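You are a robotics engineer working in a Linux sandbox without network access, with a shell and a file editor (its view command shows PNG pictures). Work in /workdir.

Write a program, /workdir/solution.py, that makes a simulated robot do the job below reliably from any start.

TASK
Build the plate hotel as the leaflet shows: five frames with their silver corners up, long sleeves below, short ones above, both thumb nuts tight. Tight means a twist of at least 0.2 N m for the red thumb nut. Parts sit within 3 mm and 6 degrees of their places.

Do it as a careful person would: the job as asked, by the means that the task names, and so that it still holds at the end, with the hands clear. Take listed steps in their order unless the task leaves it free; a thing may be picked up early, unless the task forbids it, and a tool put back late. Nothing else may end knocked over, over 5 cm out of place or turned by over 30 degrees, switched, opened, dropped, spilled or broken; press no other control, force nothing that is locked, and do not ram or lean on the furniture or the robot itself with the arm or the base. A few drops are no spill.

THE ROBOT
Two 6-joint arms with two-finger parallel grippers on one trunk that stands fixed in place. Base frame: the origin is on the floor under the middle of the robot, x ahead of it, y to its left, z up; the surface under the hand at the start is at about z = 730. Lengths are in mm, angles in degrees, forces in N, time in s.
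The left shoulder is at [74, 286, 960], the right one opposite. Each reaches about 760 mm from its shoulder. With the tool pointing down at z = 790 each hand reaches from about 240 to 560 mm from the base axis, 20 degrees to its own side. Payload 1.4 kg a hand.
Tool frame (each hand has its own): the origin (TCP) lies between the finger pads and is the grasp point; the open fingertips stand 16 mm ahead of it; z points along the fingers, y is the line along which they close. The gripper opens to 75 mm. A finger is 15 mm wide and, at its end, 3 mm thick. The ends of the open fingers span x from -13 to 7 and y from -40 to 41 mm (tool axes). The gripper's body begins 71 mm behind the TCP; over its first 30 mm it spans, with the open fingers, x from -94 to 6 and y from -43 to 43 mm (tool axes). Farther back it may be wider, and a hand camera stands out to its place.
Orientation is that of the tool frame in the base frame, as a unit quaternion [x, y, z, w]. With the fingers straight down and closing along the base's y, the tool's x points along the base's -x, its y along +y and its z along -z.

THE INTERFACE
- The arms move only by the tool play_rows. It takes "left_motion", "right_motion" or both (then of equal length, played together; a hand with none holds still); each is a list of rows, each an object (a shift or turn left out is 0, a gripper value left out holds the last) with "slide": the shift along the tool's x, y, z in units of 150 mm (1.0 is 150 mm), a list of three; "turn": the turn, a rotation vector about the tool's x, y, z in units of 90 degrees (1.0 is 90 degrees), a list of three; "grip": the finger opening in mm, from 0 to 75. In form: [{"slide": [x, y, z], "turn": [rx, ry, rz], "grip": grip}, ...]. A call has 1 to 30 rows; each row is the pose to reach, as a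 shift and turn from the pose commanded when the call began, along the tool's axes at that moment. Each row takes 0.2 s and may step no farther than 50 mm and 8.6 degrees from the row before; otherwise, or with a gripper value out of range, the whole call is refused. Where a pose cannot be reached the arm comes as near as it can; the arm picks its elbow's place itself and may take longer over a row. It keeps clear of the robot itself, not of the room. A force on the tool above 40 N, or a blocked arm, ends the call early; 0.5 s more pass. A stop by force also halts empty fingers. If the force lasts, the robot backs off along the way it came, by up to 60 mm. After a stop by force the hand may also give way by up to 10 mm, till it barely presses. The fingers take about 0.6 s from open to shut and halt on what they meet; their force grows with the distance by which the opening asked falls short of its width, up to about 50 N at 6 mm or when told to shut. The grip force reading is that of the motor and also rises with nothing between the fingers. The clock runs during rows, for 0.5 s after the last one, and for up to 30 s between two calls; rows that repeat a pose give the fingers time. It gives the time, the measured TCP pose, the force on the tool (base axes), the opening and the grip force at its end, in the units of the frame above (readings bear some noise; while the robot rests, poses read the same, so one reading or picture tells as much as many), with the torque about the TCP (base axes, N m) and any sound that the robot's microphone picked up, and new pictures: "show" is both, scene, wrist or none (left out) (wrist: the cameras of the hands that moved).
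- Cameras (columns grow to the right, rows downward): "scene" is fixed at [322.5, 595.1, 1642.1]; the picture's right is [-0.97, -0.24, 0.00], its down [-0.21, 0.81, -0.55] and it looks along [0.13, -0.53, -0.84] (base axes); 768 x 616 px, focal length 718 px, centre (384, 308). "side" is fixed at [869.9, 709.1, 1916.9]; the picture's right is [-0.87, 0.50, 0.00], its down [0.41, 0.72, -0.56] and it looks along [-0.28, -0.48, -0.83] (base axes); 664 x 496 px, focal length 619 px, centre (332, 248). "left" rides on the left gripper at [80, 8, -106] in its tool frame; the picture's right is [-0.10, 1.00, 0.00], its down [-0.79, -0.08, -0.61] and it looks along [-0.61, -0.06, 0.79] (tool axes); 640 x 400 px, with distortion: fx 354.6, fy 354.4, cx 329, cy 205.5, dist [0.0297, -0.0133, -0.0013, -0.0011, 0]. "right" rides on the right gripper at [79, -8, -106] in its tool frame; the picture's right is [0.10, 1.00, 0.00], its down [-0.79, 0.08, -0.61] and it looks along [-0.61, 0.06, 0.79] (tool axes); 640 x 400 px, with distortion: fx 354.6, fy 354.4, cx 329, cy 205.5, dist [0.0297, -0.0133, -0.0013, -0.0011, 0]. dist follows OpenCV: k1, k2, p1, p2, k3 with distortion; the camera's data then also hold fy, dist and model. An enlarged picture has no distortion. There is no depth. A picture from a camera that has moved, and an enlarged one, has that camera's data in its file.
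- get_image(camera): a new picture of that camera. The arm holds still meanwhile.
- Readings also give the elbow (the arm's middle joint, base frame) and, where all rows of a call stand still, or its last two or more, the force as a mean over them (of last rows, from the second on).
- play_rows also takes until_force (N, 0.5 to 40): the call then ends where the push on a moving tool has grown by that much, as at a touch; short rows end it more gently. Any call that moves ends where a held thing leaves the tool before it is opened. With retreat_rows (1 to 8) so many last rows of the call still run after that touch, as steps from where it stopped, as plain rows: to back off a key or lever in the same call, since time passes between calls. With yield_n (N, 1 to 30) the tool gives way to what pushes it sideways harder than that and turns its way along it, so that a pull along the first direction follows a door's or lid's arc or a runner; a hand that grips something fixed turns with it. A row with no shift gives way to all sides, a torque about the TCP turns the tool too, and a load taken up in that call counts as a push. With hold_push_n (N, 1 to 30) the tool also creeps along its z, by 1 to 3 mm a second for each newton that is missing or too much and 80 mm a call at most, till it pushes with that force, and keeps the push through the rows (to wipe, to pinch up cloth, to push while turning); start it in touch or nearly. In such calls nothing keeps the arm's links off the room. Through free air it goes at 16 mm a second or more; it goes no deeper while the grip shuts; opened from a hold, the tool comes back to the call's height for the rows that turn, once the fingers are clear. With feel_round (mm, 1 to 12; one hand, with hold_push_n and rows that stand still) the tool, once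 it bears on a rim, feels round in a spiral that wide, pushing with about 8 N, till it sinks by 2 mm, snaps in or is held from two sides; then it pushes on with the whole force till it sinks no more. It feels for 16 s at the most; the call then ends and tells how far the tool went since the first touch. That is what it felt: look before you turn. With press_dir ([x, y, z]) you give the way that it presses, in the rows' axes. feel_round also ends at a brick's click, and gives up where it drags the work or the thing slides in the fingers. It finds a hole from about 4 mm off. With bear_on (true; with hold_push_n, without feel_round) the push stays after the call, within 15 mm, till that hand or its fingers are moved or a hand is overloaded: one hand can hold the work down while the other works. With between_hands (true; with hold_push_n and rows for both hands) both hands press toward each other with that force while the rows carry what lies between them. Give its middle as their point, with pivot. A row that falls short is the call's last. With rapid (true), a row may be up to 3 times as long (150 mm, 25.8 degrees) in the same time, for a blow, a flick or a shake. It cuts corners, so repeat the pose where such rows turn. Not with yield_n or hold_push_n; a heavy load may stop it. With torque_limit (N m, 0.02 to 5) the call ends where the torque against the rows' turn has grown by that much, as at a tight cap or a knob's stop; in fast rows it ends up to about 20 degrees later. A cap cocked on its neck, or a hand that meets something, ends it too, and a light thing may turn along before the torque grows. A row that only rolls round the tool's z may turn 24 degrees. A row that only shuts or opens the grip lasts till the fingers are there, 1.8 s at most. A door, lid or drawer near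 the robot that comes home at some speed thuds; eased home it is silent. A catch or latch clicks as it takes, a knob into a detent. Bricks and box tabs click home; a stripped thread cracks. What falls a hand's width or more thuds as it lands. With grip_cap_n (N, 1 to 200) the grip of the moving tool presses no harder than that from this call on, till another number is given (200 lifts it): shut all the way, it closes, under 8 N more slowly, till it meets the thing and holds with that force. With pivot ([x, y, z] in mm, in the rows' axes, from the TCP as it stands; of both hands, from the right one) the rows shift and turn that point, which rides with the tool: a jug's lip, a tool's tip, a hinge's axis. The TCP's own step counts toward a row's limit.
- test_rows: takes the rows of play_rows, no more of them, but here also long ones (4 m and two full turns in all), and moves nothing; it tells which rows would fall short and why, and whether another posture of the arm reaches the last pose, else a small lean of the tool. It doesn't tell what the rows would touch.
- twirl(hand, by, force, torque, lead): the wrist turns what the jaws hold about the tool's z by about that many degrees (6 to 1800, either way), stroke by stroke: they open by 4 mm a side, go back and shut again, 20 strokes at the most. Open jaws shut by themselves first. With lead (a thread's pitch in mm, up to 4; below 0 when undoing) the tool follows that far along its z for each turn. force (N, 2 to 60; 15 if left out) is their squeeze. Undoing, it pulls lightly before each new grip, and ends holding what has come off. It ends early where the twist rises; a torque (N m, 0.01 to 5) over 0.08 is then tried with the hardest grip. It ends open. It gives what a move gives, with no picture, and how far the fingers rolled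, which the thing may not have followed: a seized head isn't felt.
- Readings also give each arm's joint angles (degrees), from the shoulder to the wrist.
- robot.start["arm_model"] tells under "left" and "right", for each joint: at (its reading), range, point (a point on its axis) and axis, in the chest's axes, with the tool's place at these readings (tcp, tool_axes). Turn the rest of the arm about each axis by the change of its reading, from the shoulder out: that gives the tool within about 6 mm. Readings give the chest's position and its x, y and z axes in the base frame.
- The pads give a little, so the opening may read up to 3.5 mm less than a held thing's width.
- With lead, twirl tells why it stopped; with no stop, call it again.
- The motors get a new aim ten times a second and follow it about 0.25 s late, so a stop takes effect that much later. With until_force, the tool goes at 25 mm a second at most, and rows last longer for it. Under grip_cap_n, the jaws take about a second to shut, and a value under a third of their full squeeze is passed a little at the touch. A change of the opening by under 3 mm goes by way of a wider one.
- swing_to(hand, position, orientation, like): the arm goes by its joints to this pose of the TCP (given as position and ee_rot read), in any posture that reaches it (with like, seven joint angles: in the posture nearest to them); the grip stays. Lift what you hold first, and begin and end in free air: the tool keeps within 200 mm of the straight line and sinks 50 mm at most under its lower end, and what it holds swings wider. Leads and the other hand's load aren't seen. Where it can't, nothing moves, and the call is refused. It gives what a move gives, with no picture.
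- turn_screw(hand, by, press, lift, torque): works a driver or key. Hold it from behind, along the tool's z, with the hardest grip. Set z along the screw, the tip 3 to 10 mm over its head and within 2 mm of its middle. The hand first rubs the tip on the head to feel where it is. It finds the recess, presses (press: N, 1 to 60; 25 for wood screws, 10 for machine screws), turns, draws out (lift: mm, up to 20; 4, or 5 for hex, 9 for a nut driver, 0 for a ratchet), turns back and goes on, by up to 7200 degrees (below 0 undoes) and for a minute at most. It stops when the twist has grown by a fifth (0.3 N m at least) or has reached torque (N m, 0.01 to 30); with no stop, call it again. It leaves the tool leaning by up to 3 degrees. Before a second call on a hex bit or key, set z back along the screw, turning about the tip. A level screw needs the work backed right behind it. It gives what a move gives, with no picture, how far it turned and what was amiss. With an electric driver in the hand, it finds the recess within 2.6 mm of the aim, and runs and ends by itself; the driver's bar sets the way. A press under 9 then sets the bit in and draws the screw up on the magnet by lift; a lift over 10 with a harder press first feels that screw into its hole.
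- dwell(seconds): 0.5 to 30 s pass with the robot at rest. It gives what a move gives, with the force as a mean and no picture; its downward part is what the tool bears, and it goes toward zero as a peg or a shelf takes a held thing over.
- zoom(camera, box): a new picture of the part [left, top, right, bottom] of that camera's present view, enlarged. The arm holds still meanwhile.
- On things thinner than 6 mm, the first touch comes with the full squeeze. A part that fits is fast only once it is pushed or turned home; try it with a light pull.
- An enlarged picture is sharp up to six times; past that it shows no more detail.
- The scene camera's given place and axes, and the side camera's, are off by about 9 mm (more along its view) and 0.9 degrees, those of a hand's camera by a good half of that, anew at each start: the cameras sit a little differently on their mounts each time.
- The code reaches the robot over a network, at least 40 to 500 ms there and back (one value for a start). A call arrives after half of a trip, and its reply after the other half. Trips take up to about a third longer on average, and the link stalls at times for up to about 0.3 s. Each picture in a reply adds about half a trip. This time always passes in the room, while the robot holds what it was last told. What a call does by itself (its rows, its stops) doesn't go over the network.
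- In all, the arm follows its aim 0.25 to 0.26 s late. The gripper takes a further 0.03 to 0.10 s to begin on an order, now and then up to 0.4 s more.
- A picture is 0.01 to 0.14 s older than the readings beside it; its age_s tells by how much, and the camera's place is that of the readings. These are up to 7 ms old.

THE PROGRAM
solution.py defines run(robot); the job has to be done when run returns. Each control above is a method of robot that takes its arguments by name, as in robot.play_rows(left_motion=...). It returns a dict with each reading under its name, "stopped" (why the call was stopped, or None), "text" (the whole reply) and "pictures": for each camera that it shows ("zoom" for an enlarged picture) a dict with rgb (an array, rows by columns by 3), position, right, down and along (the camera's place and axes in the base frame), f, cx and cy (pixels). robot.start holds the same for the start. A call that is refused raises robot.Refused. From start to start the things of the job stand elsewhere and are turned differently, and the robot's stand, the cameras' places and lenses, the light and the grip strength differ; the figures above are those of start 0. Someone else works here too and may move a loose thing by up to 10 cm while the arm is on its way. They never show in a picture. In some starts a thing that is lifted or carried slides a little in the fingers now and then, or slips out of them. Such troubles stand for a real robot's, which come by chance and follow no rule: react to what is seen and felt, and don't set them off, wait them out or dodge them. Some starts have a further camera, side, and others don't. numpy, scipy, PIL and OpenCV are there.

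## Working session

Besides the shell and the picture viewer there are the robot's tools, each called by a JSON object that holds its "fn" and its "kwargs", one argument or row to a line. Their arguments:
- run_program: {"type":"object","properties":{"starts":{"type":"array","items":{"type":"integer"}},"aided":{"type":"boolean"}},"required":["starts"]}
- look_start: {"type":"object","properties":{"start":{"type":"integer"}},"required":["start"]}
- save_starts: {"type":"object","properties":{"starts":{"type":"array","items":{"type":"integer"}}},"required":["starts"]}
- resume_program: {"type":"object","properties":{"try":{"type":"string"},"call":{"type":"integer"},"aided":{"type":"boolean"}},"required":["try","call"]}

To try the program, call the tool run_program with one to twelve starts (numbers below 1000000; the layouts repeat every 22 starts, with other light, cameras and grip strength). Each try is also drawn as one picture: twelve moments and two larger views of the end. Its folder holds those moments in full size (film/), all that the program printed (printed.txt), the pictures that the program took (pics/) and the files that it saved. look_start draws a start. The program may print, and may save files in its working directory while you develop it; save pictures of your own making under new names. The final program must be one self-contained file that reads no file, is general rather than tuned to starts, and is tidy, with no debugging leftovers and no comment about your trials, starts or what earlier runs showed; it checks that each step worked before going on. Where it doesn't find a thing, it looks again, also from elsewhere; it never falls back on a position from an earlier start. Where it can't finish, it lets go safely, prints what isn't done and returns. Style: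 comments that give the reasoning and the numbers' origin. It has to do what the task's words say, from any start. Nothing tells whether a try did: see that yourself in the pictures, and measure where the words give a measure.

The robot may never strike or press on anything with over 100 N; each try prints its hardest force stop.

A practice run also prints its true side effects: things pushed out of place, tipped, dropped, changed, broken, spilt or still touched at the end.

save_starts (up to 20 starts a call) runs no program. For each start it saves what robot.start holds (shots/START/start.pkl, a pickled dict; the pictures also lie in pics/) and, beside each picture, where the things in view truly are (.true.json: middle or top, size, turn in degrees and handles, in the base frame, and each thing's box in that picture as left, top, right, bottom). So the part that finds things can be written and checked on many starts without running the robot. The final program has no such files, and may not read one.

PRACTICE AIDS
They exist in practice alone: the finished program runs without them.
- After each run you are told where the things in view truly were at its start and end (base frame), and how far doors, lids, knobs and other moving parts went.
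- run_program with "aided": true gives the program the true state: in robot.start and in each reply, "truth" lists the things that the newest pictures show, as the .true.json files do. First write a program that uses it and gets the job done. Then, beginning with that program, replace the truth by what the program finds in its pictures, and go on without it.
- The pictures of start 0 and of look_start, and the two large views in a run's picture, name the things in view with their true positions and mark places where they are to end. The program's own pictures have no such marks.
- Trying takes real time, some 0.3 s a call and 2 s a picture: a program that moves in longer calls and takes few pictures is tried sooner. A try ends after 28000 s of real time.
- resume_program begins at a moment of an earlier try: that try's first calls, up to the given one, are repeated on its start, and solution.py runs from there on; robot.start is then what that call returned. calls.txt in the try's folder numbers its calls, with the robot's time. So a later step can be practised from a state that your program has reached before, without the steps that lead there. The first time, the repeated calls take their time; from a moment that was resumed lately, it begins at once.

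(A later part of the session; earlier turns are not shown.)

```bash
cd /workdir; cat dev/m1.py dev/m2.py
```

```text
import numpy as np
import cv2
from scipy.optimize import nnls
from scipy.spatial.transform import Rotation

DEG = np.pi / 180
UP = np.array([0., 0., 1.])
TABLE = 730.


# ---------------------------------------------------------------- poses

def rot(v):
    return cv2.Rodrigues(np.asarray(v, float))[0]


def about(axis, angle):
    """Rotation matrices about a coordinate axis, for any array of angles."""
    c, s = np.cos(angle), np.sin(angle)
    R = np.zeros(np.shape(angle) + (3, 3))
    i, j = (axis + 1) % 3, (axis + 2) % 3
    R[..., axis, axis] = 1
    R[..., i, i] = R[..., j, j] = c
    R[..., j, i], R[..., i, j] = s, -s
    return R


def pose(p=(0, 0, 0), R=np.eye(3)):
    p = np.asarray(p, float)
    T = np.zeros(np.broadcast_shapes(p.shape[:-1], R.shape[:-2]) + (4, 4))
    T[..., :3, :3], T[..., :3, 3], T[..., 3, 3] = R, p, 1
    return T


def flat(x, y, yaw=0., z=TABLE):
    return pose([x, y, z], about(2, yaw))


def inv(T):
    R = np.swapaxes(T[..., :3, :3], -1, -2)
    return pose(-(R @ T[..., :3, 3:])[..., 0], R)


def apply(T, X):
    return np.asarray(X, float) @ T[:3, :3].T + T[:3, 3]


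def twist(x):
    return pose(x[:3], rot(x[3:]))


def untwist(T):
    return np.r_[T[:3, 3], Rotation.from_matrix(T[:3, :3]).as_rotvec()]


def shifted(T, d):
    return pose(d) @ T


def yaw_of(T):
    return np.arctan2(T[1, 0], T[0, 0])


def wrap(a, period=2 * np.pi):
    return (a + period / 2) % period - period / 2


def norm(v):
    return np.linalg.norm(v, axis=-1)


def blend(A, B, n):
    """n poses on the straight way from A (left out) to B."""
    d = untwist(inv(A) @ B)
    return np.array([A @ twist(d * k / n) for k in range(1, n + 1)])


def tool(p, azimuth, tilt, roll=0.):
    """Tool pose at p that points `tilt` off straight down, toward `azimuth`."""
    return pose(p, about(2, azimuth) @ about(1, -tilt) @ np.diag([-1., 1, -1]) @ about(2, roll))


# ---------------------------------------------------------------- arms

# Link lengths as robot.start["arm_model"] gives them.  The joints are counted alike on both
# arms here, from the posture with the upper arm upright and forearm and hand level.
SIGN = {'left': 1, 'right': -1}
SHOULDER, UPPER, FOREARM, WRIST, HAND = 20., 264., np.array([245.1, 0, 60.1]), 74., np.array([44., 0, 166.4])
LINK_TO_TOOL = np.array([[0, 0, 1], [0, 1, 0], [-1, 0, 0.]])
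LOW, HIGH = np.array([-140, -88, -88, -88, -88, -118]) * DEG, np.array([140, 118, 85, 88, 88, 118]) * DEG


def root(side):
    return np.array([60., 300. * SIGN[side], 960.])


def chain(side, q):
    """Tool pose, and the place and axis of each joint, for any array of joint angles."""
    R0 = about(2, q[..., 0])
    R1 = R0 @ about(1, q[..., 1])
    R2 = R1 @ about(1, q[..., 2])
    R3 = R2 @ about(1, q[..., 3])
    R = R3 @ about(2, -q[..., 4]) @ about(0, q[..., 5]) @ LINK_TO_TOOL
    shoulder = root(side) + SHOULDER * R0[..., 0]
    elbow = shoulder + UPPER * R1[..., 2]
    knuckle = elbow + R2 @ FOREARM
    wrist = knuckle + WRIST * R3[..., 0]
    places = np.stack([0 * wrist + root(side), shoulder, elbow, knuckle, wrist, wrist], -2)
    axes = np.stack([R0[..., 2], R0[..., 1], R0[..., 1], R0[..., 1], -R3[..., 2], R[..., 2]], -2)
    return pose(wrist + R @ HAND, R), places, axes


def fk(side, q):
    return chain(side, q)[0]


def ik(side, T):
    """Joint angles for any array of tool poses, and the room (mm) left at full stretch."""
    w = T[..., :3, 3] - T[..., :3, :3] @ HAND - root(side)
    q0 = np.arctan2(w[..., 1], w[..., 0])
    M = about(2, -q0) @ T[..., :3, :3] @ LINK_TO_TOOL.T
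    pitch = np.arctan2(-M[..., 2, 0], M[..., 0, 0])
    r = np.hypot(w[..., 0], w[..., 1]) - SHOULDER - WRIST * np.cos(pitch)
    z = w[..., 2] + WRIST * np.sin(pitch)
    d, fore = np.hypot(r, z), norm(FOREARM)
    q1 = np.arctan2(r, z) - np.arccos(np.clip((d * d + UPPER ** 2 - fore ** 2) / (2 * d * UPPER), -1, 1))
    q2 = np.arccos(np.clip((d * d - UPPER ** 2 - fore ** 2) / (2 * UPPER * fore), -1, 1))
    q2 = q2 - np.arctan2(FOREARM[0], FOREARM[2])
    q = [q0, q1, q2, pitch - q1 - q2, -np.arcsin(np.clip(M[..., 1, 0], -1, 1)), np.arctan2(-M[..., 1, 2], M[..., 1, 1])]
    return np.stack(q, -1), UPPER + fore - d


# The joints act like springs behind dry friction: each rests FRICTION short of its command,
# and a load bends it by torque / STIFFNESS (N m per rad).
FRICTION = np.array([.27, 1.05, .75, .68, .58, .58]) * DEG
STIFFNESS = np.array([25., 25., 25., 4., 4., 4.])
# The link trails its motor by this play.
LASH = np.array([.16, .03, .03, .03, .04, .04]) * DEG


class Arm:
    """One arm's readings and command.  Knowing the command lets each joint be led past its friction."""

    def __init__(self, side, reply):
        self.side, self.way, self.bias = side, np.zeros(6), np.zeros(6)
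        self.load = (0., np.zeros(3))
        self.read(reply)
        self.command = self.q

    def read(self, reply):
        side = self.side
        self.read_pose = pose(reply[side + '_position'], Rotation.from_quat(reply[side + '_ee_rot']).as_matrix())
        self.q, self.opening = ik(side, self.read_pose)[0], reply[side + '_opening']

    def torques(self, q, own=True):
        """Gravity's torque on each joint (N m), from the load and from rough masses of the links."""
        T, places, axes = chain(self.side, q)
        masses = [(self.load[0], apply(T, self.load[1]), 6)]
        if own:
            masses += [(m, places[i:i + 2].mean(0), i + 1) for i, m in ((1, 1.2), (2, 1.), (3, .45), (4, .4))]
            masses += [(.65, apply(T, [-40, 0, -85]), 6)]
        return sum(-.00981 * m * (np.cross(c - places, UP) * axes).sum(1) * (np.arange(6) < n) for m, c, n in masses)

    def lead(self, q):
        """The command, less q, at which no joint is pulled either way."""
        return self.bias - self.torques(q, own=False) / STIFFNESS

    def lag(self):
        return self.command - self.q - self.lead(self.q)

    def commands(self, path):
        """Commands that take the joints along a path; a joint that needn't move keeps its own."""
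        at, out = self.q, []
        self.moved = np.zeros(6, bool)
        for q in path:
            go = abs(q - at) > np.where(np.sign(q - at) == self.way, .03, .2) * DEG
            self.way, at, self.moved = np.where(go, np.sign(q - at), self.way), np.where(go, q, at), self.moved | go
            out.append(at + self.lead(q) + np.where(self.moved, self.way * FRICTION, self.lag()))
        return out


def rows_for(side, start, commands, grip):
    first = inv(fk(side, start))
    rows = [untwist(first @ fk(side, c)) for c in commands]
    return [dict(slide=(d[:3] / 150).tolist(), turn=(d[3:] / (90 * DEG)).tolist(), **grip) for d in rows]


def subdivided(tracks, starts, stride):
    """Add commands to tracks of equal length till no row steps farther than allowed."""
    out = {side: [starts[side]] for side in tracks}
    for step in zip(*tracks.values()):
        gaps = [untwist(inv(fk(side, out[side][-1])) @ fk(side, c)) for side, c in zip(tracks, step)]
        n = int(max(max(norm(d[:3]) / 47, norm(d[3:]) / (8.2 * DEG)) for d in gaps) / stride) + 1
        for side, c in zip(tracks, step):
            out[side] += list(np.linspace(out[side][-1], c, n + 1)[1:])
    return {side: track[1:] for side, track in out.items()}
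```

```bash
cd /workdir; cat dev/m3.py
```

```text
# ---------------------------------------------------------------- shapes

def corners(x0, x1, y0, y1, z0, z1):
    return np.array([(x, y, z) for x in (x0, x1) for y in (y0, y1) for z in (z0, z1)], float)


def prism(radius, z0, z1, x=0.):
    a = np.arange(10) * np.pi / 5
    return np.array([(x + radius * np.cos(b), radius * np.sin(b), z) for b in a for z in (z0, z1)])


def contour(X, A, B, eye):
    """Which edge points, between faces of normals A and B, lie on the outline seen from the eye.

    Gives them with their tangents, turned so that the outside is to the same hand for all."""
    ray = X - eye
    a, b = (A * ray).sum(1), (B * ray).sum(1)
    along = np.cross(A, B) * np.sign(a)[:, None]
    top = (A[:, 2] > .9) & (a < 0) | (B[:, 2] > .9) & (b < 0)
    return a * b < 0, along, top


class Slab:
    """A black part made of boxes.  The `trim` boxes are bright: they hide outline but have none."""
    channel = 'dark'

    def __init__(self, boxes, trim, margin):
        self.boxes = np.sort(np.reshape(boxes + trim, (-1, 3, 2)), 2)
        self.hulls = [corners(*b) for b in boxes + trim]
        self.trim = np.arange(len(self.boxes)) >= len(boxes)
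        edges = []
        for box in self.boxes[~self.trim]:
            for k in range(3):
                i, j = (k + 1) % 3, (k + 2) % 3
                if np.ptp(box[k]) < 15:
                    continue
                for t in np.linspace(box[k, 0] + margin, box[k, 1] - margin, int(np.ptp(box[k]) / 4)):
                    for a, b in np.ndindex(2, 2):
                        e = np.zeros((3, 3))
                        e[0, [k, i, j]], e[1, i], e[2, j] = (t, box[i, a], box[j, b]), 2 * a - 1, 2 * b - 1
                        edges.append(e)
        self.edges = np.transpose(edges, (1, 0, 2))

    def struck(self, eye, X):
        t = (self.boxes - eye[:, None]) / (X - eye + 1e-9)[:, None, :, None]
        return t.min(3).max(2) < t.max(3).min(2)

    def outline(self, eye):
        seen, along, top = contour(*self.edges, eye)
        X, along, top = self.edges[0][seen], along[seen], top[seen]
        out = np.cross(along, X - eye)
        out /= norm(out)[:, None]
        free = ~(self.struck(eye, X + .3 * out) | self.struck(eye, X + 2 * out)
                 | self.struck(eye, X - 1.5 * out) & self.trim).any(1)
        return X[free], along[free], top[free]


class Barrel:
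    """A coloured cylinder that stands on its origin."""

    def __init__(self, channel, radius, height):
        self.channel, self.radius, self.height = channel, radius, height
        self.hulls = [prism(radius, 0, height)]
        self.boxes = np.array([[[-radius, radius], [-radius, radius], [0, height]]], float)

    def outline(self, eye):
        ring = about(2, np.arange(36) * 10 * DEG)[:, :, 0]
        X = np.r_[ring * self.radius, ring * self.radius + self.height * UP]
        seen, along, top = contour(X, np.r_[ring, ring], np.repeat([-UP, UP], 36, 0), eye)
        sides = flanks(eye, 0, self.radius, np.arange(2, self.height - 1, 2.))
        return np.r_[X[seen], sides[0]], np.r_[along[seen], sides[1]], np.r_[top[seen], sides[2]]


def flanks(eye, x, radius, heights):
    """Outline of the side of an upright cylinder at (x, 0)."""
    spread = np.arccos(min(1., radius / np.hypot(eye[0] - x, eye[1])))
    sides = np.repeat([-1, 1], len(heights))
    a = np.arctan2(eye[1], eye[0] - x) + sides * spread
    X = np.c_[x + radius * np.cos(a), radius * np.sin(a), np.tile(heights, 2)]
    return X, -sides[:, None] * UP, sides != 0


class Fingers:
    """The fingers at an opening: their outline in the hand's own camera, in the tool frame."""
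    channel = 'dark'
    # Straight stretches of one finger's outline, y counted from its pad.
    LINES = np.array([[(5.1, 3.3, 13), (5.1, 6.8, -6.3)], [(5.1, 8.9, -13.8), (5.4, 22.2, -46.2)],
                      [(-49.7, 2.1, -32.2), (-13, -.12, 9)], [(-4.3, -.2, 15.7), (1.4, .2, 17)],
                      [(4.2, 1.2, 17.3), (4.5, 1.7, 17.3)]])

    def __init__(self, opening):
        self.opening = opening

    def outline(self, eye):
        X = np.concatenate([np.linspace(a, b, n) for (a, b), n in zip(self.LINES, (10, 16, 16, 4, 2))])
        along = np.repeat(self.LINES[:, 1] - self.LINES[:, 0], (10, 16, 16, 4, 2), 0)
        X, along = X + [0, self.opening / 2, 0], along / norm(along)[:, None]
        return np.r_[X, X * [1, -1, 1]], np.r_[along, along * [-1, 1, -1]], np.ones(2 * len(X), bool)


def hand_hulls(side, opening):
    """Convex pieces of a hand in its tool frame: fingers, body, wrist, camera stalk, camera."""
    levels = [corners(-9, 6, 0, 3, 17, 17), corners(-31, 6, 0, 7.7, -10, -10),
              corners(-68, 6, 1, 25, -52, -52), corners(-88, 6, 1, 25, -71, -71)]
    finger = [np.r_[a[::2], b[::2]] + [0, opening / 2, 0] for a, b in zip(levels, levels[1:])]
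    y = 9 * SIGN[side]
    return finger + [h * [1, -1, 1] for h in finger] + [
        corners(-6, 6, -45, 45, -71, -55), corners(-94, 6, -45, 45, -101, -71), prism(36, -200, -101, -44),
        corners(-10, 85, y - 7, y + 7, -129, -115), corners(75, 108, y - 15, y + 15, -139, -105)]


# Sizes of the kit, in mm.  The holes of a frame and the rods are 84 to either side of the middle.
SPAN, ROD_RADIUS, ROD_TOP, PLATE, FRAME_STEP = 84., 4., 214., 12., 12.
SHAPES = {
    'base': Slab([(-102, 102, -52, 52, 0, PLATE)],
                 [(x - 4, x + 4, -4, 4, PLATE, ROD_TOP) for x in (-SPAN, SPAN)], 8),
    'frame': Slab([b for s in (-1, 1) for b in ((-68, 68, 31 * s, 47 * s, 6, 12), (52 * s, 68 * s, -47, 47, 6, 12),
                                                (68 * s, 99 * s, -15.5, 15.5, 0, 12))],
                  [b for s in (-1, 1) for u in (-1, 1) for b in ((54 * s, 68 * s, 44 * u, 47 * u, 12, 18),
                                                                 (65 * s, 68 * s, 33 * u, 47 * u, 12, 18))], 3.5),
    'long': Barrel('blue', 9., 40.), 'short': Barrel('yellow', 9., 24.), 'nut': Barrel('red', 13.5, 16.)}


# ---------------------------------------------------------------- pictures

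# Mixes of red, green and blue in which the named kind of part is darker than all around it.
MIXES = {'dark': (1 / 3, 1 / 3, 1 / 3), 'blue': (1, 0, -1), 'yellow': (-.5, -.5, 1), 'red': (-1, 1, 0)}


def sample(image, uv):
    """The image at any array of pixel places."""
    shape = uv.shape[:-1]
    flat_uv = np.resize(uv.astype(np.float32), (int(np.prod(shape)) // 1024 + 1, 1024, 2))
    values = cv2.remap(image, flat_uv, None, cv2.INTER_LINEAR, borderMode=cv2.BORDER_REPLICATE)
    return values.reshape((-1,) + image.shape[2:])[:int(np.prod(shape))].reshape(shape + image.shape[2:])


class View:
    def __init__(self, camera, picture):
        self.camera, self.rgb, self.dist = camera, picture['rgb'], picture.get('dist')
        self.f = np.array([picture['f'], picture.get('fy', picture['f'])])
        self.c = np.array([picture['cx'], picture['cy']]) - .5
        self.size = np.array(self.rgb.shape[1::-1])
        axes = np.array([picture['right'], picture['down'], picture['along']]).T
        self.given = pose(picture['position'], Rotation.from_matrix(axes).as_matrix())
        self.mixes = {}

    def mix(self, channel):
        if channel not in self.mixes:
            self.mixes[channel] = cv2.GaussianBlur(self.rgb.astype(np.float32) @ np.float32(MIXES[channel]), (0, 0), .7)
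        return self.mixes[channel]

    def bend(self, u):
        if self.dist is None:
            return u
        k1, k2, p1, p2, _ = self.dist
        x, y = u[..., 0], u[..., 1]
        r = np.minimum(x * x + y * y, 2)
        g = 1 + k1 * r + k2 * r * r
        return np.stack([x * g + 2 * p1 * x * y + p2 * (r + 2 * x * x), y * g + p1 * (r + 2 * y * y) + 2 * p2 * x * y], -1)

    def px(self, X):
        """Pixels of points in the camera's frame."""
        return self.bend(X[..., :2] / np.maximum(X[..., 2:], 5)) * self.f + self.c

    def ray(self, uv):
        u = (np.asarray(uv, float) - self.c) / self.f
        u = 2 * u - self.bend(u)
        return np.concatenate([u, np.ones(u.shape[:-1] + (1,))], -1)

    def inside(self, uv, border=4):
        return ((uv > border) & (uv < self.size - border)).all(-1)

    def depths(self, hulls, grow=2):
        """Rough depth picture of convex pieces given in the camera's frame."""
        depth = np.full(self.rgb.shape[:2], 1e4, np.float32)
        for hull in sorted((h for h in hulls if h[:, 2].max() > 20), key=lambda h: -h[:, 2].mean()):
            outline = cv2.convexHull(np.clip(self.px(hull), -3e4, 3e4).round().astype(np.int32))
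            cv2.fillConvexPoly(depth, outline, float(hull[:, 2].min()))
        return cv2.erode(depth, np.ones((2 * grow + 1,) * 2, np.uint8))


class Trace:
    """The visible outline of a shape at pose T in the camera's frame, and how it moves with T."""

    def __init__(self, view, shape, T, depth):
        X, along, top = shape.outline(inv(T)[:3, 3])
        Y = apply(T, X)
        uv = view.px(Y)
        keep = view.inside(uv) & (Y[:, 2] > 20)
        self.share = keep.mean() if len(keep) else 0.
        keep[keep] = depth[tuple(uv[keep].round().astype(int).T[::-1])] > Y[keep, 2]
        self.share *= keep.sum() / max(1, self.share * len(keep))
        self.X, self.uv, self.top = X[keep], uv[keep], top[keep]
        d = view.px(apply(T, self.X + .2 * along[keep])) - self.uv
        self.normal = d[:, ::-1] * [1, -1] / (norm(d)[:, None] + 1e-9)
        steps = np.array([.1] * 3 + [1e-3] * 3)
        self.flow = np.stack([(view.px(apply(T @ twist(e), self.X)) - self.uv) / e.sum() for e in np.diag(steps)], -1)
        self.J = np.einsum('nk,nkj->nj', self.normal, self.flow)


def rough_fit(view, shape, trace, S):
    """Grid search along the three ways in which the outline is least sure; S is the pose's covariance."""
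    L = np.linalg.cholesky(S)
    pick = np.linspace(0, len(trace.X) - 1, min(len(trace.X), 90)).astype(int)
    flow = trace.flow[pick] @ L
    power, modes = np.linalg.eigh(np.einsum('nki,nkj->ij', flow, flow) / len(pick))
    sigma, modes = np.sqrt(power[-3:]), modes[:, -3:]
    if sigma[-1] < 1.5:
        return np.zeros(6), 4.
    step = max(2., sigma[-1] / 6)
    grid = np.stack(np.meshgrid(*[np.arange(-n, n + 1) * step / s for s, n in zip(sigma, (3.2 * sigma // step))]), -1)
    grid = grid.reshape(-1, 3)
    grid = grid[norm(grid) < 3.3]
    image = view.mix(shape.channel)
    image = np.log(image + 30) if shape.channel == 'dark' else image / 60
    slope = np.dstack(np.gradient(cv2.GaussianBlur(image, (0, 0), .8 * step))[::-1]) * step
    found = sample(slope, trace.uv[pick] + np.einsum('nkj,gj->gnk', flow @ modes, grid))
    score = np.clip((found * trace.normal[pick]).sum(-1), -.1, .2).mean(1) - .001 * norm(grid) ** 2
    return L @ modes @ grid[score.argmax()], 2.5 * step


def edge_offsets(view, shape, trace, reach, lying):
    """How far outward of each outline point the picture's edge lies, and its strength."""
    s = np.arange(-reach - 1, reach + 1.01, .5)
    level = sample(view.mix(shape.channel), trace.uv[:, None] + s[:, None] * trace.normal[:, None])
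    slope = level[:, 2:] - level[:, :-2]
    if shape.channel == 'dark':
        # Where a part meets the table its shadow smears the edge outward; the relative slope is truer.
        slope = np.where((trace.top | (not lying))[:, None], slope, slope * 80 / (10 + level[:, 1:-1]))
        merit = slope / (30 + level[:, :-2])
    else:
        merit = slope
    i = (merit * np.exp(-.5 * (s[1:-1] / (reach + 1)) ** 2))[:, 1:-1].argmax(1) + 1
    row = np.arange(len(i))
    for _ in range(2):
        i = np.clip(i + (slope[row, i + 1] > slope[row, i]) - (slope[row, i - 1] > slope[row, i]), 1, len(s) - 4)
    a, b, c = slope[row, i - 1], slope[row, i], slope[row, i + 1]
    return s[1:-1][i] + .5 * np.clip(.5 * (a - c) / np.minimum(a - 2 * b + c, -1e-3), -1, 1), b


class Fit:
    """A shape fitted to a picture's edges, from pose T with covariance S.

    It holds the pose found, the information H and pull g that the edges alone give about it,
    and the share of the outline that met an edge."""

    def __init__(self, view, shape, T, S, depth, lying):
        self.good, self.count, self.share = 0., 0, 0.
        trace = Trace(view, shape, T, depth)
        if len(trace.X) < 8:
            return
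        jump, reach = rough_fit(view, shape, trace, S)
        self.T, bloom = T @ twist(jump), 0.
        # The last unknown is by how many pixels blur and glare shift all edges outward.
        prior = np.diag([0.] * 6 + [1 / .3 ** 2])
        prior[:6, :6] = np.linalg.inv(S)
        grain = .5 + view.f[0] / norm(self.T[:3, 3]) * .08
        for reach in np.geomspace(reach, 2.5 * grain + 1, 5):
            trace = Trace(view, shape, self.T, depth)
            if len(trace.X) < 8:
                return
            offset, strength = edge_offsets(view, shape, trace, reach, lying)
            J, step = np.c_[trace.J, np.ones(len(offset))], np.zeros(7)
            trust = (strength > 4) * np.where(trace.top | (not lying), 1, .15) / grain ** 2
            away = np.r_[untwist(inv(T) @ self.T), bloom]
            for width in (.4, .25, .18):
                miss = offset - bloom - J @ step
                w = trust / (1 + (miss / (reach * width)) ** 2)
                H = J.T @ (w[:, None] * J)
                step = np.linalg.solve(H + prior, J.T @ (w * (offset - bloom)) - prior @ away)
            miss = offset - bloom - J @ step
            self.T, bloom = self.T @ twist(step[:6]), bloom + step[6]
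        self.H = H[:6, :6] - np.outer(H[6, :6], H[6, :6]) / (H[6, 6] + prior[6, 6])
        self.g = J[:, :6].T @ (w * miss)
        self.met = (strength > 4) & (abs(miss) < 1.6 * grain)
        # Black before black shows no edge, and so speaks neither for nor against the fit.
        image = view.mix(shape.channel)
        mute = ~self.met & (shape.channel == 'dark')
        if self.met.any():
            inner, outer = (sample(image, trace.uv + k * (1.5 + 2 * grain) * trace.normal) for k in (-1, 1))
            mute &= np.maximum(inner, outer) < .65 * np.median(inner[self.met]) + .35 * np.median(outer[self.met])
        self.count, self.share, self.trace = self.met.sum(), trace.share, trace
        self.good = self.count / (len(mute) - .75 * mute.sum())


# ---------------------------------------------------------------- what is where

class Part:
    """A thing of the kit.  Its pose is `rest` with the filter's twist, in the hand that holds it or else in the room."""

    def __init__(self, kind, rest):
        self.kind, self.shape, self.rest, self.hand = kind, SHAPES[kind], rest, None


class Belief:
    """One Kalman filter over the errors of arms and cameras and the poses of all parts."""

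    def __init__(self, arms):
        self.arms, self.parts, self.slots = arms, [], {}
        self.x, self.P = np.zeros(0), np.zeros((0, 0))
        self.mounts, self.postures = {side: [] for side in SIGN}, {}
        for camera in ('scene', 'side'):
            self.renew(camera, [7, 7, 15] + [.7 * DEG] * 3)
        for side in SIGN:
            self.renew(side, [3.5, 3.5, 7] + [.5 * DEG] * 3)
            self.renew((side, 'zero'), [1.5 * DEG] * 6)
            self.renew((side, 'sag'), [.15 * DEG, .25 * DEG, .4 * DEG])
            self.renew((side, 'lash'), [.04 * DEG] * 6)
            self.renew((side, 'stray'), STRAY)

    def renew(self, key, sigma):
        """Start a block of the state afresh, at zero with these standard deviations."""
        if key not in self.slots:
            self.slots[key] = np.arange(len(sigma)) + len(self.x)
            self.x, self.P = np.pad(self.x, (0, len(sigma))), np.pad(self.P, (0, len(sigma)))
        i = self.slots[key]
        self.x[i], self.P[i], self.P[:, i] = 0, 0, 0
        self.P[i, i] = np.square(sigma)

    def loosen(self, part, sigma):
        i = self.slots[part]
        self.P[i, i] += np.square(sigma)

    def put(self, part, T, sigma, hand=None):
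        part.rest, part.hand = T if hand is None else inv(self.hand(hand)) @ T, hand
        self.renew(part, sigma)
        if part not in self.parts:
            self.parts.append(part)

    def follow(self, side):
        """Let what the arm model misses fade as the posture changes."""
        q, i = self.arms[side].q, self.slots[side, 'stray']
        keep = np.exp(-norm(q - self.postures.get(side, q)) / (30 * DEG))
        self.postures[side] = q
        self.x[i] *= keep
        self.P[i] *= keep
        self.P[:, i] *= keep
        self.P[i, i] += (1 - keep ** 2) * STRAY ** 2

    def slack(self, side, q, x=None):
        """True joint angles less the read ones."""
        x = self.x if x is None else x
        zero, sag, lash, stray = (x[self.slots[side, k]] for k in ('zero', 'sag', 'lash', 'stray'))
        arm = self.arms[side]
        return zero + stray + (lash - LASH) * arm.way + np.r_[0, SAG + sag, 0, 0] * arm.torques(q)

    def hand(self, side, x=None):
        q = self.arms[side].q
        return fk(side, q + self.slack(side, q, x))

    def mount(self, side, x=None):
        """A hand's camera in its tool frame."""
        given = pose(np.mean(self.mounts[side], 0)[:3], rot(np.mean(self.mounts[side], 0)[3:]))
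        return given @ twist((self.x if x is None else x)[self.slots[side]])

    def eye(self, view, x=None):
        if view.camera in SIGN:
            return self.hand(view.camera, x) @ self.mount(view.camera, x)
        return view.given @ twist((self.x if x is None else x)[self.slots[view.camera]])

    def where(self, part, x=None):
        T = part.rest @ twist((self.x if x is None else x)[self.slots[part]])
        return T if part.hand is None else self.hand(part.hand, x) @ T

    def hulls(self, camera, but=None):
        """Convex pieces of all that may hide a part from a camera."""
        out = [apply(T, h) for p in self.parts if p is not but for T in [self.where(p)] for h in p.shape.hulls]
        for side, arm in self.arms.items():
            T, (_, joints, axes) = self.hand(side), chain(side, arm.q)
            out += [apply(T, h) for h in hand_hulls(side, arm.opening)[:8 if side == camera else None]]
            if side != camera:
                joints[5] -= 75 * axes[4]
                out += [np.concatenate([p + corners(*[-36, 36] * 3) for p in joints[i:i + 2]]) for i in range(1, 5)]
        return out

    def linear(self, relation, about_, keys, x):
        """A pose that depends on the state, as a twist from `about_`, and its Jacobian."""
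        back = inv(about_)
        value, J = untwist(back @ relation(x)), np.zeros((6, len(x)))
        for i in np.concatenate([self.slots[k] for k in keys]):
            y = x.copy()
            y[i] += 1e-4
            J[:, i] = (untwist(back @ relation(y)) - value) / 1e-4
        return value, J

    def measure(self, view, shape, relation, keys, depth, lying=False, least=.55):
        """Fit a shape whose pose in the camera is relation(state); a good fit updates the state."""
        T = relation(self.x)
        J = self.linear(relation, T, keys, self.x)[1]
        fit = Fit(view, shape, T, J @ self.P @ J.T + np.diag(FLOOR ** 2), depth, lying)
        if fit.good < least or fit.count < 12:
            return None
        # Neighbouring edge points err alike, so they count for less, and no fit beats the floor.
        damp = np.linalg.inv(np.eye(6) + fit.H / 4 * FLOOR ** 2) / 4
        H, g, x = damp @ fit.H, damp @ fit.g, self.x
        for _ in range(2):
            value, J = self.linear(relation, fit.T, keys, x)
            gain = self.P @ J.T @ np.linalg.inv(np.eye(6) + H @ J @ self.P @ J.T)
            x = self.x + gain @ (g - H @ (value - J @ (x - self.x)))
        self.x, self.P = x, self.P - gain @ H @ J @ self.P
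        self.P = (self.P + self.P.T) / 2
        return fit

    def see(self, view, part, shape=None, least=.55):
        """Measure a part in a picture."""
        keys = {view.camera, part}
        for side in {view.camera, part.hand} & set(SIGN):
            self.follow(side)
            if view.camera != part.hand:
                keys |= {(side, k) for k in ('zero', 'sag', 'lash', 'stray')}
        back = inv(self.eye(view))
        if not view.inside(view.px(apply(back @ self.where(part), np.concatenate(part.shape.hulls))), -30).any():
            return None
        depth = view.depths([apply(back, h) for h in self.hulls(view.camera, part)])
        return self.measure(view, shape or part.shape, lambda x: inv(self.eye(view, x)) @ self.where(part, x),
                            keys, depth, part.hand is None and shape is None, least)

    def see_fingers(self, view):
        side = view.camera
        return self.measure(view, Fingers(self.arms[side].opening), lambda x: inv(self.mount(side, x)), [side],
                            view.depths([]), least=.6)


FLOOR = np.array([.12] * 3 + [.06 * DEG] * 3)
STRAY = np.array([.08, .08, .1, .12, .12, .12]) * DEG
SAG = np.array([0, 0, .5]) * DEG
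```

```bash
cd /workdir; cat dev/m4.py dev/dbg.py dev/x0.py dev/e7.py
```

```text
class Rig:
    """The robot with what is believed of it: moves to true poses and takes pictures."""

    def __init__(self, robot):
        self.robot = robot
        self.arms = {side: Arm(side, robot.start) for side in SIGN}
        self.belief = Belief(self.arms)
        self.note(robot.start)

    def note(self, reply):
        self.reply = reply
        for side, arm in self.arms.items():
            arm.read(reply)
        views = {name: View(name, picture) for name, picture in reply['pictures'].items()}
        for side in set(views) & set(SIGN):
            self.belief.mounts[side].append(untwist(inv(self.arms[side].read_pose) @ views[side].given))
        return views

    def swing(self, side, T):
        """Go to a pose as read.  This is the one move after which the command is known for certain."""
        arm, before = self.arms[side], self.arms[side].q
        self.note(self.robot.swing_to(hand=side, position=T[:3, 3].tolist(),
                                      orientation=Rotation.from_matrix(T[:3, :3]).as_quat().tolist()))
        arm.command = ik(side, T)[0]
        arm.way = np.sign(arm.command - before)

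    def send(self, tracks, grip=None, **options):
        """Play tracks of joint commands; grip is an opening for all hands that take part."""
        n = max(map(len, tracks.values()))
        tracks = {side: list(t) + [t[-1]] * (n - len(t)) for side, t in tracks.items()}
        tracks = subdivided(tracks, {s: self.arms[s].command for s in tracks}, 3 if options.get('rapid') else 1)
        grip = {} if grip is None else {'grip': float(grip)}
        for i in range(0, len(next(iter(tracks.values()))), 30):
            rows = {s + '_motion': rows_for(s, self.arms[s].command, t[i:i + 30], grip) for s, t in tracks.items()}
            self.note(self.robot.play_rows(**rows, **options))
            for side, track in tracks.items():
                self.arms[side].command = track[i:i + 30][-1]
            LOG.append(dict(tag=TAG[0], t=self.reply['t'], stopped=self.reply['stopped'], **{s: dict(q=a.q, cmd=a.command, way=a.way, lead=a.lead(a.q), open=a.opening, F=self.reply[s+'_ft_force'], M=self.reply[s+'_wrist_torque']) for s, a in self.arms.items()}))  # DEV
            if self.reply['stopped']:
                print('STOP', self.reply['stopped'])  # DEV
                return False
        return True

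    def follow(self, paths, grip=None, free=True, hold=1, **options):
        """Lead arms along paths of true joint angles.  In free air what is left over teaches the bias."""
        tracks = {}
        for side, path in paths.items():
            arm = self.arms[side]
            path = [q - self.belief.slack(side, q) for q in path]
            tracks[side] = arm.commands(path + path[-1:] * hold)
        done = self.send(tracks, grip, **options)
        for side in paths if free and done else ():
            arm = self.arms[side]
            miss = (arm.lag() - arm.way * FRICTION) * arm.moved
            arm.bias = arm.bias + np.where(abs(miss) > .6 * DEG, .7, .35) * miss
        return done

    def line(self, side, T, stride=35., start=None):
        """True joint angles along the straight way to T, slowing toward its end."""
        A = self.belief.hand(side) if start is None else start
        d = untwist(inv(A) @ T)
        n = int(max(norm(d[:3]), norm(d[3:]) / DEG * 5.5) / stride + 1.7)
        t = np.arange(1, n + 1) / n
        return list(ik(side, np.array([A @ twist(d * k) for k in np.minimum(1, t * (n + .6) / n - .6 * (t == 1) / n)]))[0])

    def go(self, side, T, stride=35., **options):
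        return self.follow({side: self.line(side, T, stride)}, **options)

    def grip(self, side, opening, **options):
        self.send({side: [self.arms[side].command]}, opening, **options)
        return self.arms[side].opening

    def trim(self, side, goal, points, tolerance, tries=4, weights=(1, 1, .4)):
        """Bring points of the tool to where they lie at the goal pose.

        Turning a joint round costs precision, so the joints that already run the right way do most
        of it, at the price of a slight tilt."""
        arm = self.arms[side]
        for attempt in range(tries + 1):
            T = self.belief.hand(side)
            here = apply(T, points)
            miss = (apply(goal, points) - here) * weights
            if norm(miss).max() < tolerance or attempt == tries:
                return norm(miss).max()
            places, axes = chain(side, arm.q)[1:]
            A = np.concatenate([(np.cross(axes, p - places) * weights).T for p in here] + [40 * axes.T, 15 * np.eye(6)])
            b = np.r_[miss.ravel(), 40 * T[:3, :3] @ untwist(inv(T) @ goal)[3:], np.zeros(6)]
            risk = (norm(A.T) * .2 * DEG) ** 2
            options = []
            for way in 2. * np.array(list(np.ndindex((2,) * 6))) - 1:
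                step, rest = nnls(A * way, b)
                options.append((rest ** 2 + risk @ (way != arm.way), way, step))
            _, way, step = min(options, key=lambda o: o[0])
            way = np.where(step > 0, way, arm.way)
            turned = arm.q + arm.lead(arm.q) + way * (FRICTION + 2 * LASH)
            command = np.where(way == arm.way, arm.command, turned) + way * step
            arm.way = way
            TAG[0] = 'trim%d %.2f' % (attempt, norm(miss).max())  # DEV
            self.send({side: [command]})

    def look(self, camera):
        reply = self.robot.get_image(camera=camera)
        self.reply['truth'] = reply.get('truth')  # DEV
        view = View(camera, reply['pictures'][camera])
        if camera in SIGN:
            self.sync(view)
        return view

    def sync(self, view):
        """A hand camera's data tell the arm's pose more finely, and more lately, than the readings."""
        self.arms[view.camera].q = ik(view.camera, view.given @ inv(self.belief.mount(view.camera, 0 * self.belief.x)))[0]

    def zoom(self, view, points, margin):
        """Enlarge the part of a view that shows these points of the room, with a margin in mm."""
        X = apply(inv(self.belief.eye(view)), points)
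        uv, pad = view.px(X), margin * view.f[0] / X[:, 2].min()
        half = np.clip(((np.ptp(uv, axis=0) / 2 + pad) / view.size).max(), 1 / 12, .5) * view.size
        middle = np.clip((uv.min(0) + uv.max(0)) / 2, half, view.size - half)
        box = [int(v) for v in np.r_[middle - half, middle + half]]
        near = View(view.camera, self.robot.zoom(camera=view.camera, box=box)['pictures']['zoom'])
        if view.camera in SIGN:
            self.sync(near)
        return near

import pickle
np.set_printoptions(precision=2,suppress=True,linewidth=200)
LOG=[];TAG=[''];NPIC=[0]
KIND={'hotel base':'base','plate frame':'frame','long sleeve':'long','short sleeve':'short','red thumb nut':'nut'}
HALFH={'base':107,'frame':9,'long':20,'short':12,'nut':8}
def true_parts(truth): return [(KIND[t['name']],flat(t['centre'][0],t['centre'][1],t['yaw']*DEG,t['centre'][2]-HALFH[KIND[t['name']]]),t) for t in truth]
def draw(B,view,fits=(),name=None,hulls=False):
    im=cv2.resize((255*(view.rgb/255.)**.7).astype(np.uint8),None,fx=2,fy=2,interpolation=cv2.INTER_CUBIC)
    if hulls:
        for h in B.hulls(view.camera):
            Y=apply(inv(B.eye(view)),h)
            if Y[:,2].min()>10: cv2.polylines(im,[cv2.convexHull((view.px(Y)*2+.5).round().astype(np.int32))],True,(0,200,255),1)
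    for f in fits:
        if f is None: continue
        for u,m in zip(view.px(apply(f.T,f.trace.X)),f.met): cv2.circle(im,tuple(int(v) for v in (u*2+.5)*16),20,(0,255,0) if m else (255,0,0),-1,cv2.LINE_AA,4)
    NPIC[0]+=1;cv2.imwrite('d%03d_%s.jpg'%(NPIC[0],name or view.camera),im[...,::-1])
def against(rig,part,tag=''):
    B=rig.belief;T=B.where(part);c=apply(T,[0,0,HALFH[part.kind]])
    L=[t for k,_,t in true_parts(rig.reply.get('truth') or []) if k==part.kind]
    if not L: print(tag,'no truth');return
    t=min(L,key=lambda t:norm(c-t['centre']))
    print(tag,'t=%.0f'%rig.reply['t'],part.kind,'est',c,'est-true',c-t['centre'],'yaw',round(wrap(yaw_of(T)/DEG-t['yaw'],180),1) if part.kind in('frame','base') else t['yaw'],'tilt %.1f'%(np.arccos(T[2,2])/DEG),t['tilt'])

PAD=np.array([-2.5,0,12.])
def padpose(p,az,tilt,pad=PAD): return tool(p,az,tilt)@pose(-pad)
def survey(rig,side,name=None,fingers=False,d=True):
    B=rig.belief;v=rig.look(side);F=[B.see_fingers(v)] if fingers else []
    F+=[B.see(v,p) for p in sorted(B.parts,key=lambda p:(p.kind not in('frame','base'),norm(B.where(p)[:3,3]-B.eye(v)[:3,3]))) if p.kind!='nut' or p.hand]
    if d: draw(B,v,F,name)
    return v
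def both(rig,T): rig.follow({s:rig.line(s,T[s]) for s in T})
def setup(robot):
    rig=Rig(robot);B=rig.belief;V=rig.note(robot.start)
    for k,T,t in true_parts(robot.start['truth']): B.put(Part(k,T),T,[.4,.4,.1,1e-3,1e-3,.006])
    for s in SIGN: B.see_fingers(V[s])
    for s in SIGN: rig.swing(s,tool([330,280*SIGN[s],990],0,0))
    for p,az,tilt in (([400,250,900],10,5),([420,200,1010],-35,10),([380,300,850],25,15),([330,280,1000],0,10)):
        both(rig,{s:tool(np.array(p)*[1,SIGN[s],1],az*SIGN[s]*DEG,tilt*DEG) for s in SIGN})
        for s in SIGN: survey(rig,s,fingers=True,d=False)
    return rig
def nearest(B,kind,xy): return min((p for p in B.parts if p.kind==kind),key=lambda p:norm(B.where(p)[:2,3]-xy))
def pick(rig,side,part,G,opening,mass=0):
    B=rig.belief;a=rig.arms[side]
    T=G(B.where(part));TAG[0]='over'
    rig.go(side,shifted(T,[0,0,1000-T[2,3]]),grip=opening)
    rig.go(side,shifted(T,[0,0,70]))
    B.loosen(part,[20,20,0,0,0,.2]);survey(rig,side,'hover');T=G(B.where(part));TAG[0]='down'
    rig.go(side,shifted(T,[0,0,8]),20);rig.go(side,T,4);print('trim',rig.trim(side,T,[PAD],1,2,(1,1,1)))
    TAG[0]='grip';print('opening',rig.grip(side,0),rig.reply[side+'_gripper_force'])
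    B.put(part,B.where(part),[2,2,2,.03,.03,.03],side);a.load=(mass,part.rest[:3,3]);TAG[0]='lift'
    rig.go(side,shifted(B.hand(side),[0,0,20]),8);print('lag after lift',(a.lag()-a.way*FRICTION)/DEG,a.bias/DEG)
    rig.go(side,shifted(T,[0,0,1000-T[2,3]]));survey(rig,side,'held');against(rig,part,'held')
def observer(B,side,base):
    c=B.where(base)[:3,3]
    return tool(c+[-35,185*SIGN[side],300],-68*SIGN[side]*DEG,40*DEG)
def rod(B,base,side):
    return max((apply(B.where(base),[s*SPAN,0,ROD_TOP]) for s in(-1,1)),key=lambda p:p[1]*SIGN[side])
OTHER={'left':'right','right':'left'}
def thread(rig,side,part,base,goal,points,depth,release=True,opening=65):
    B=rig.belief;o=OTHER[side];a=rig.arms[side]
    T=lambda h: shifted(goal(),[0,0,h])@inv(inv(B.hand(side))@B.where(part))
    TAG[0]='carry';both(rig,{side:T(40),o:observer(B,o,base)});rig.go(side,T(7),10)
    for k in range(2):
        B.loosen(part,[1,1,1,.01,.01,.01])
        for c in (side,o):
            v=survey(rig,c,'rod'+c)
            if k: z=rig.zoom(v,[rod(B,base,side)-[0,0,25],rod(B,base,side)+[0,0,25]],10);draw(B,z,[B.see(z,part)],'zoom'+c)
        against(rig,part,'at rod');against(rig,base)
        print('trim',rig.trim(side,T(6),apply(inv(B.hand(side))@B.where(part),points),.6))
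    G=inv(B.hand(side))@B.where(part);T0=T(0)
    for h in depth:
        TAG[0]='in';rig.go(side,shifted(T0,[0,0,-h]),4 if h<15 else 10,free=False)
        print(h,'off',B.hand(side)[:3,3]-T0[:3,3],'lag',(a.lag()-a.way*FRICTION)/DEG,rig.reply[side+'_ft_force'])
    rig.look(o);rig.look('scene');against(rig,part,'on rod');against(rig,base)
    if release:
        rig.grip(side,opening);print(rig.reply['text'].split('chest axes')[1][60:]);a.load=(0,np.zeros(3))
        B.put(part,shifted(goal(),[0,0,-200]),[1,1,30,.001,.001,.01])
        rig.go(side,shifted(T0,[0,0,45]));rig.look('scene');print([t for t in rig.reply['truth'] if t['centre'][2]>745 and abs(t['centre'][0]-goal()[0,3])<15])

def run(robot):
  try:
    rig=setup(robot);B=rig.belief;base=nearest(B,'base',[0,0])
    for s in SIGN: print(s,B.x[B.slots[s]]/([1]*3+[DEG]*3),B.x[B.slots[s,'zero']]/DEG)
    f=nearest(B,'frame',[405,304])
    def G(T):
        if T[1,0]<0: T=T@pose([0,0,0],about(2,np.pi))
        return padpose(apply(T,[75.5,0,10]),yaw_of(T)-np.pi/2,25*DEG)
    pick(rig,'left',f,G,64,.1)
    def goal():
        T=B.where(base)@pose([0,0,ROD_TOP])
        return T if T[:3,0]@B.where(f)[:3,0]>0 else T@pose([0,0,0],about(2,np.pi))
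    thread(rig,'left',f,base,goal,[[84,0,0],[-84,0,0]],(4,12,30,60))
    both(rig,{s:tool([330,280*SIGN[s],1000],0,10*DEG) for s in SIGN})
    p=nearest(B,'long',[323,-147])
    pick(rig,'right',p,lambda T:padpose(apply(T,[0,0,27]),20*DEG,25*DEG),40)
    def goal2():
        T=B.where(p);return pose(rod(B,base,'right'),about(2,yaw_of(T)-yaw_of(B.hand('right'))+np.pi+10*DEG))
    g=goal2();thread(rig,'right',p,base,lambda:pose(rod(B,base,'right'),g[:3,:3]),[[0,0,0]],(4,12,40,75),opening=35)
  finally: pickle.dump(LOG,open('log.pkl','wb'))
```

View /workdir/start0/pics/000_scene.png

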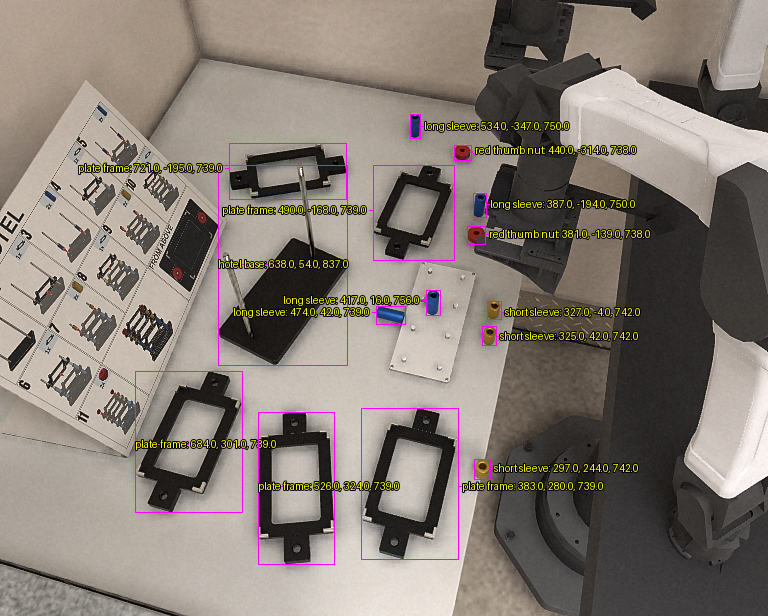

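```bash
cd /workdir; ls runs; ls runs/012_start9 runs/012_start9/pics | head -150; cat dev/util.py; cat dev/mont.py
```

```text
003_start1
004_start4
005_start4
006_start4
007_start26
007_start4
008_start20
008_start26
008_start4
009_start11
009_start2
009_start21
009_start3
009_start7
009_start9
010_start9
011_start9
012_start9
013_start9
runs/012_start9:
calls.txt
d001_hover.jpg
d002_held.jpg
d003_rodleft.jpg
d004_rodright.jpg
d005_rodleft.jpg
d006_zoomleft.jpg
d007_rodright.jpg
d008_zoomright.jpg
d009_hover.jpg
d010_held.jpg
d011_rodright.jpg
d012_rodleft.jpg
d013_rodright.jpg
d014_zoomright.jpg
d015_rodleft.jpg
d016_zoomleft.jpg
film
film.png
log.pkl
pics
printed.txt
solution.py

runs/012_start9/pics:
000_left.json
000_left.png
000_right.json
000_right.png
000_scene.json
000_scene.png
000_side.json
000_side.png
004_left.json
004_left.png
005_right.json
005_right.png
008_left.json
008_left.png
009_right.json
009_right.png
012_left.json
012_left.png
013_right.json
013_right.png
015_left.json
015_left.png
016_right.json
016_right.png
020_left.json
020_left.png
030_left.json
030_left.png
034_left.json
034_left.png
035_right.json
035_right.png
041_left.json
041_left.png
042_zoom.json
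042_zoom.png
043_right.json
043_right.png
044_zoom.json
044_zoom.png
055_right.json
055_right.png
056_scene.json
056_scene.png
059_scene.json
059_scene.png
064_right.json
064_right.png
072_right.json
072_right.png
076_right.json
076_right.png
077_left.json
077_left.png
079_right.json
079_right.png
080_zoom.json
080_zoom.png
081_left.json
081_left.png
082_zoom.json
082_zoom.png
090_left.json
090_left.png
091_scene.json
091_scene.png
094_scene.json
094_scene.png
import json, numpy as np, cv2, pickle
from PIL import Image
def load(path):
    p=json.load(open(path.replace('.png','.json')))
    p={k:(np.array(v) if isinstance(v,list) else v) for k,v in p.items()}
    p['rgb']=np.array(Image.open(path).convert('RGB')); return p
def proj(p,X):
    X=np.asarray(X,float)-p['position']; z=X@p['along']
    x=(X@p['right'])/z;y=(X@p['down'])/z
    if p.get('dist') is not None:
        k1,k2,p1,p2,k3=p['dist'];r=x*x+y*y;g=1+k1*r+k2*r*r
        x,y=x*g+2*p1*x*y+p2*(r+2*x*x),y*g+p1*(r+2*y*y)+2*p2*x*y
    return np.stack([p['cx']+p['f']*x,p['cy']+p.get('fy',p['f'])*y],-1)
def back(p,uv,z):
    d=p['along']+p['right']*(uv[0]-p['cx'])/p['f']+p['down']*(uv[1]-p['cy'])/p['f']
    return p['position']+d*(z-p['position'][2])/d[2]
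def plots(grid,path,w=290,h=200):
    """grid[row][col] = list of (x,y) series"""
    M=np.full((len(grid)*h,max(map(len,grid))*w,3),255,np.uint8);cols=[(0,0,200),(220,0,0),(0,150,0),(200,120,0),(150,0,150),(0,150,150)]
    for i,row in enumerate(grid):
        for j,ser in enumerate(row):
            xs=np.concatenate([s[0] for s in ser]);ys=np.concatenate([s[1] for s in ser])
            x0,x1,y0,y1=xs.min(),xs.max()+1e-9,ys.min(),ys.max()+1e-9
            f=lambda x,y:(int(j*w+42+(x-x0)/(x1-x0)*(w-50)),int(i*h+h-18-(y-y0)/(y1-y0)*(h-26)))
            cv2.rectangle(M,f(x0,y0),f(x1,y1),(200,200,200))
            if y0<0<y1: cv2.line(M,f(x0,0),f(x1,0),(200,200,200))
            for k,s in enumerate(ser):
                P=[f(a,b) for a,b in zip(s[0],s[1])]
                if len(s)<3: cv2.polylines(M,[np.array(P)],False,cols[k%6],1,cv2.LINE_AA)
                for p in P: cv2.circle(M,p,2,cols[k%6],-1)
            for t,p in (('%.2f'%y1,(j*w,i*h+14)),('%.2f'%y0,(j*w,i*h+h-18)),('%.1f'%x0,(j*w+40,i*h+h-4)),('%.1f'%x1,(j*w+w-45,i*h+h-4))): cv2.putText(M,t,p,0,.38,(0,0,0),1,cv2.LINE_AA)
    Image.fromarray(M).save(path)
import sys
from PIL import Image, ImageDraw
def mont(paths,out,cols=3,scale=1.0,labels=None):
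    ims=[Image.open(p).convert('RGB') for p in paths]
    w=int(max(i.width for i in ims)*scale);h=int(max(i.height for i in ims)*scale)
    rows=(len(ims)+cols-1)//cols
    M=Image.new('RGB',(w*cols,h*rows))
    for k,i in enumerate(ims):
        i=i.resize((int(i.width*scale),int(i.height*scale)),Image.LANCZOS)
        ImageDraw.Draw(i).text((3,3),labels[k] if labels else paths[k][-30:],fill=(255,0,0))
        M.paste(i,(w*(k%cols),h*(k//cols)))
    M.save(out)
if __name__=='__main__':
    mont(sys.argv[4:],sys.argv[1],int(sys.argv[2]),float(sys.argv[3]))
```

```bash
cd /workdir/runs/012_start9; python3 ../../dev/mont.py /tmp/m.png 3 0.8 pics/041_left.png pics/042_zoom.png pics/043_right.png pics/044_zoom.png pics/079_right.png pics/080_zoom.png pics/081_left.png pics/082_zoom.png pics/090_left.png
```

```text
(no output)
```

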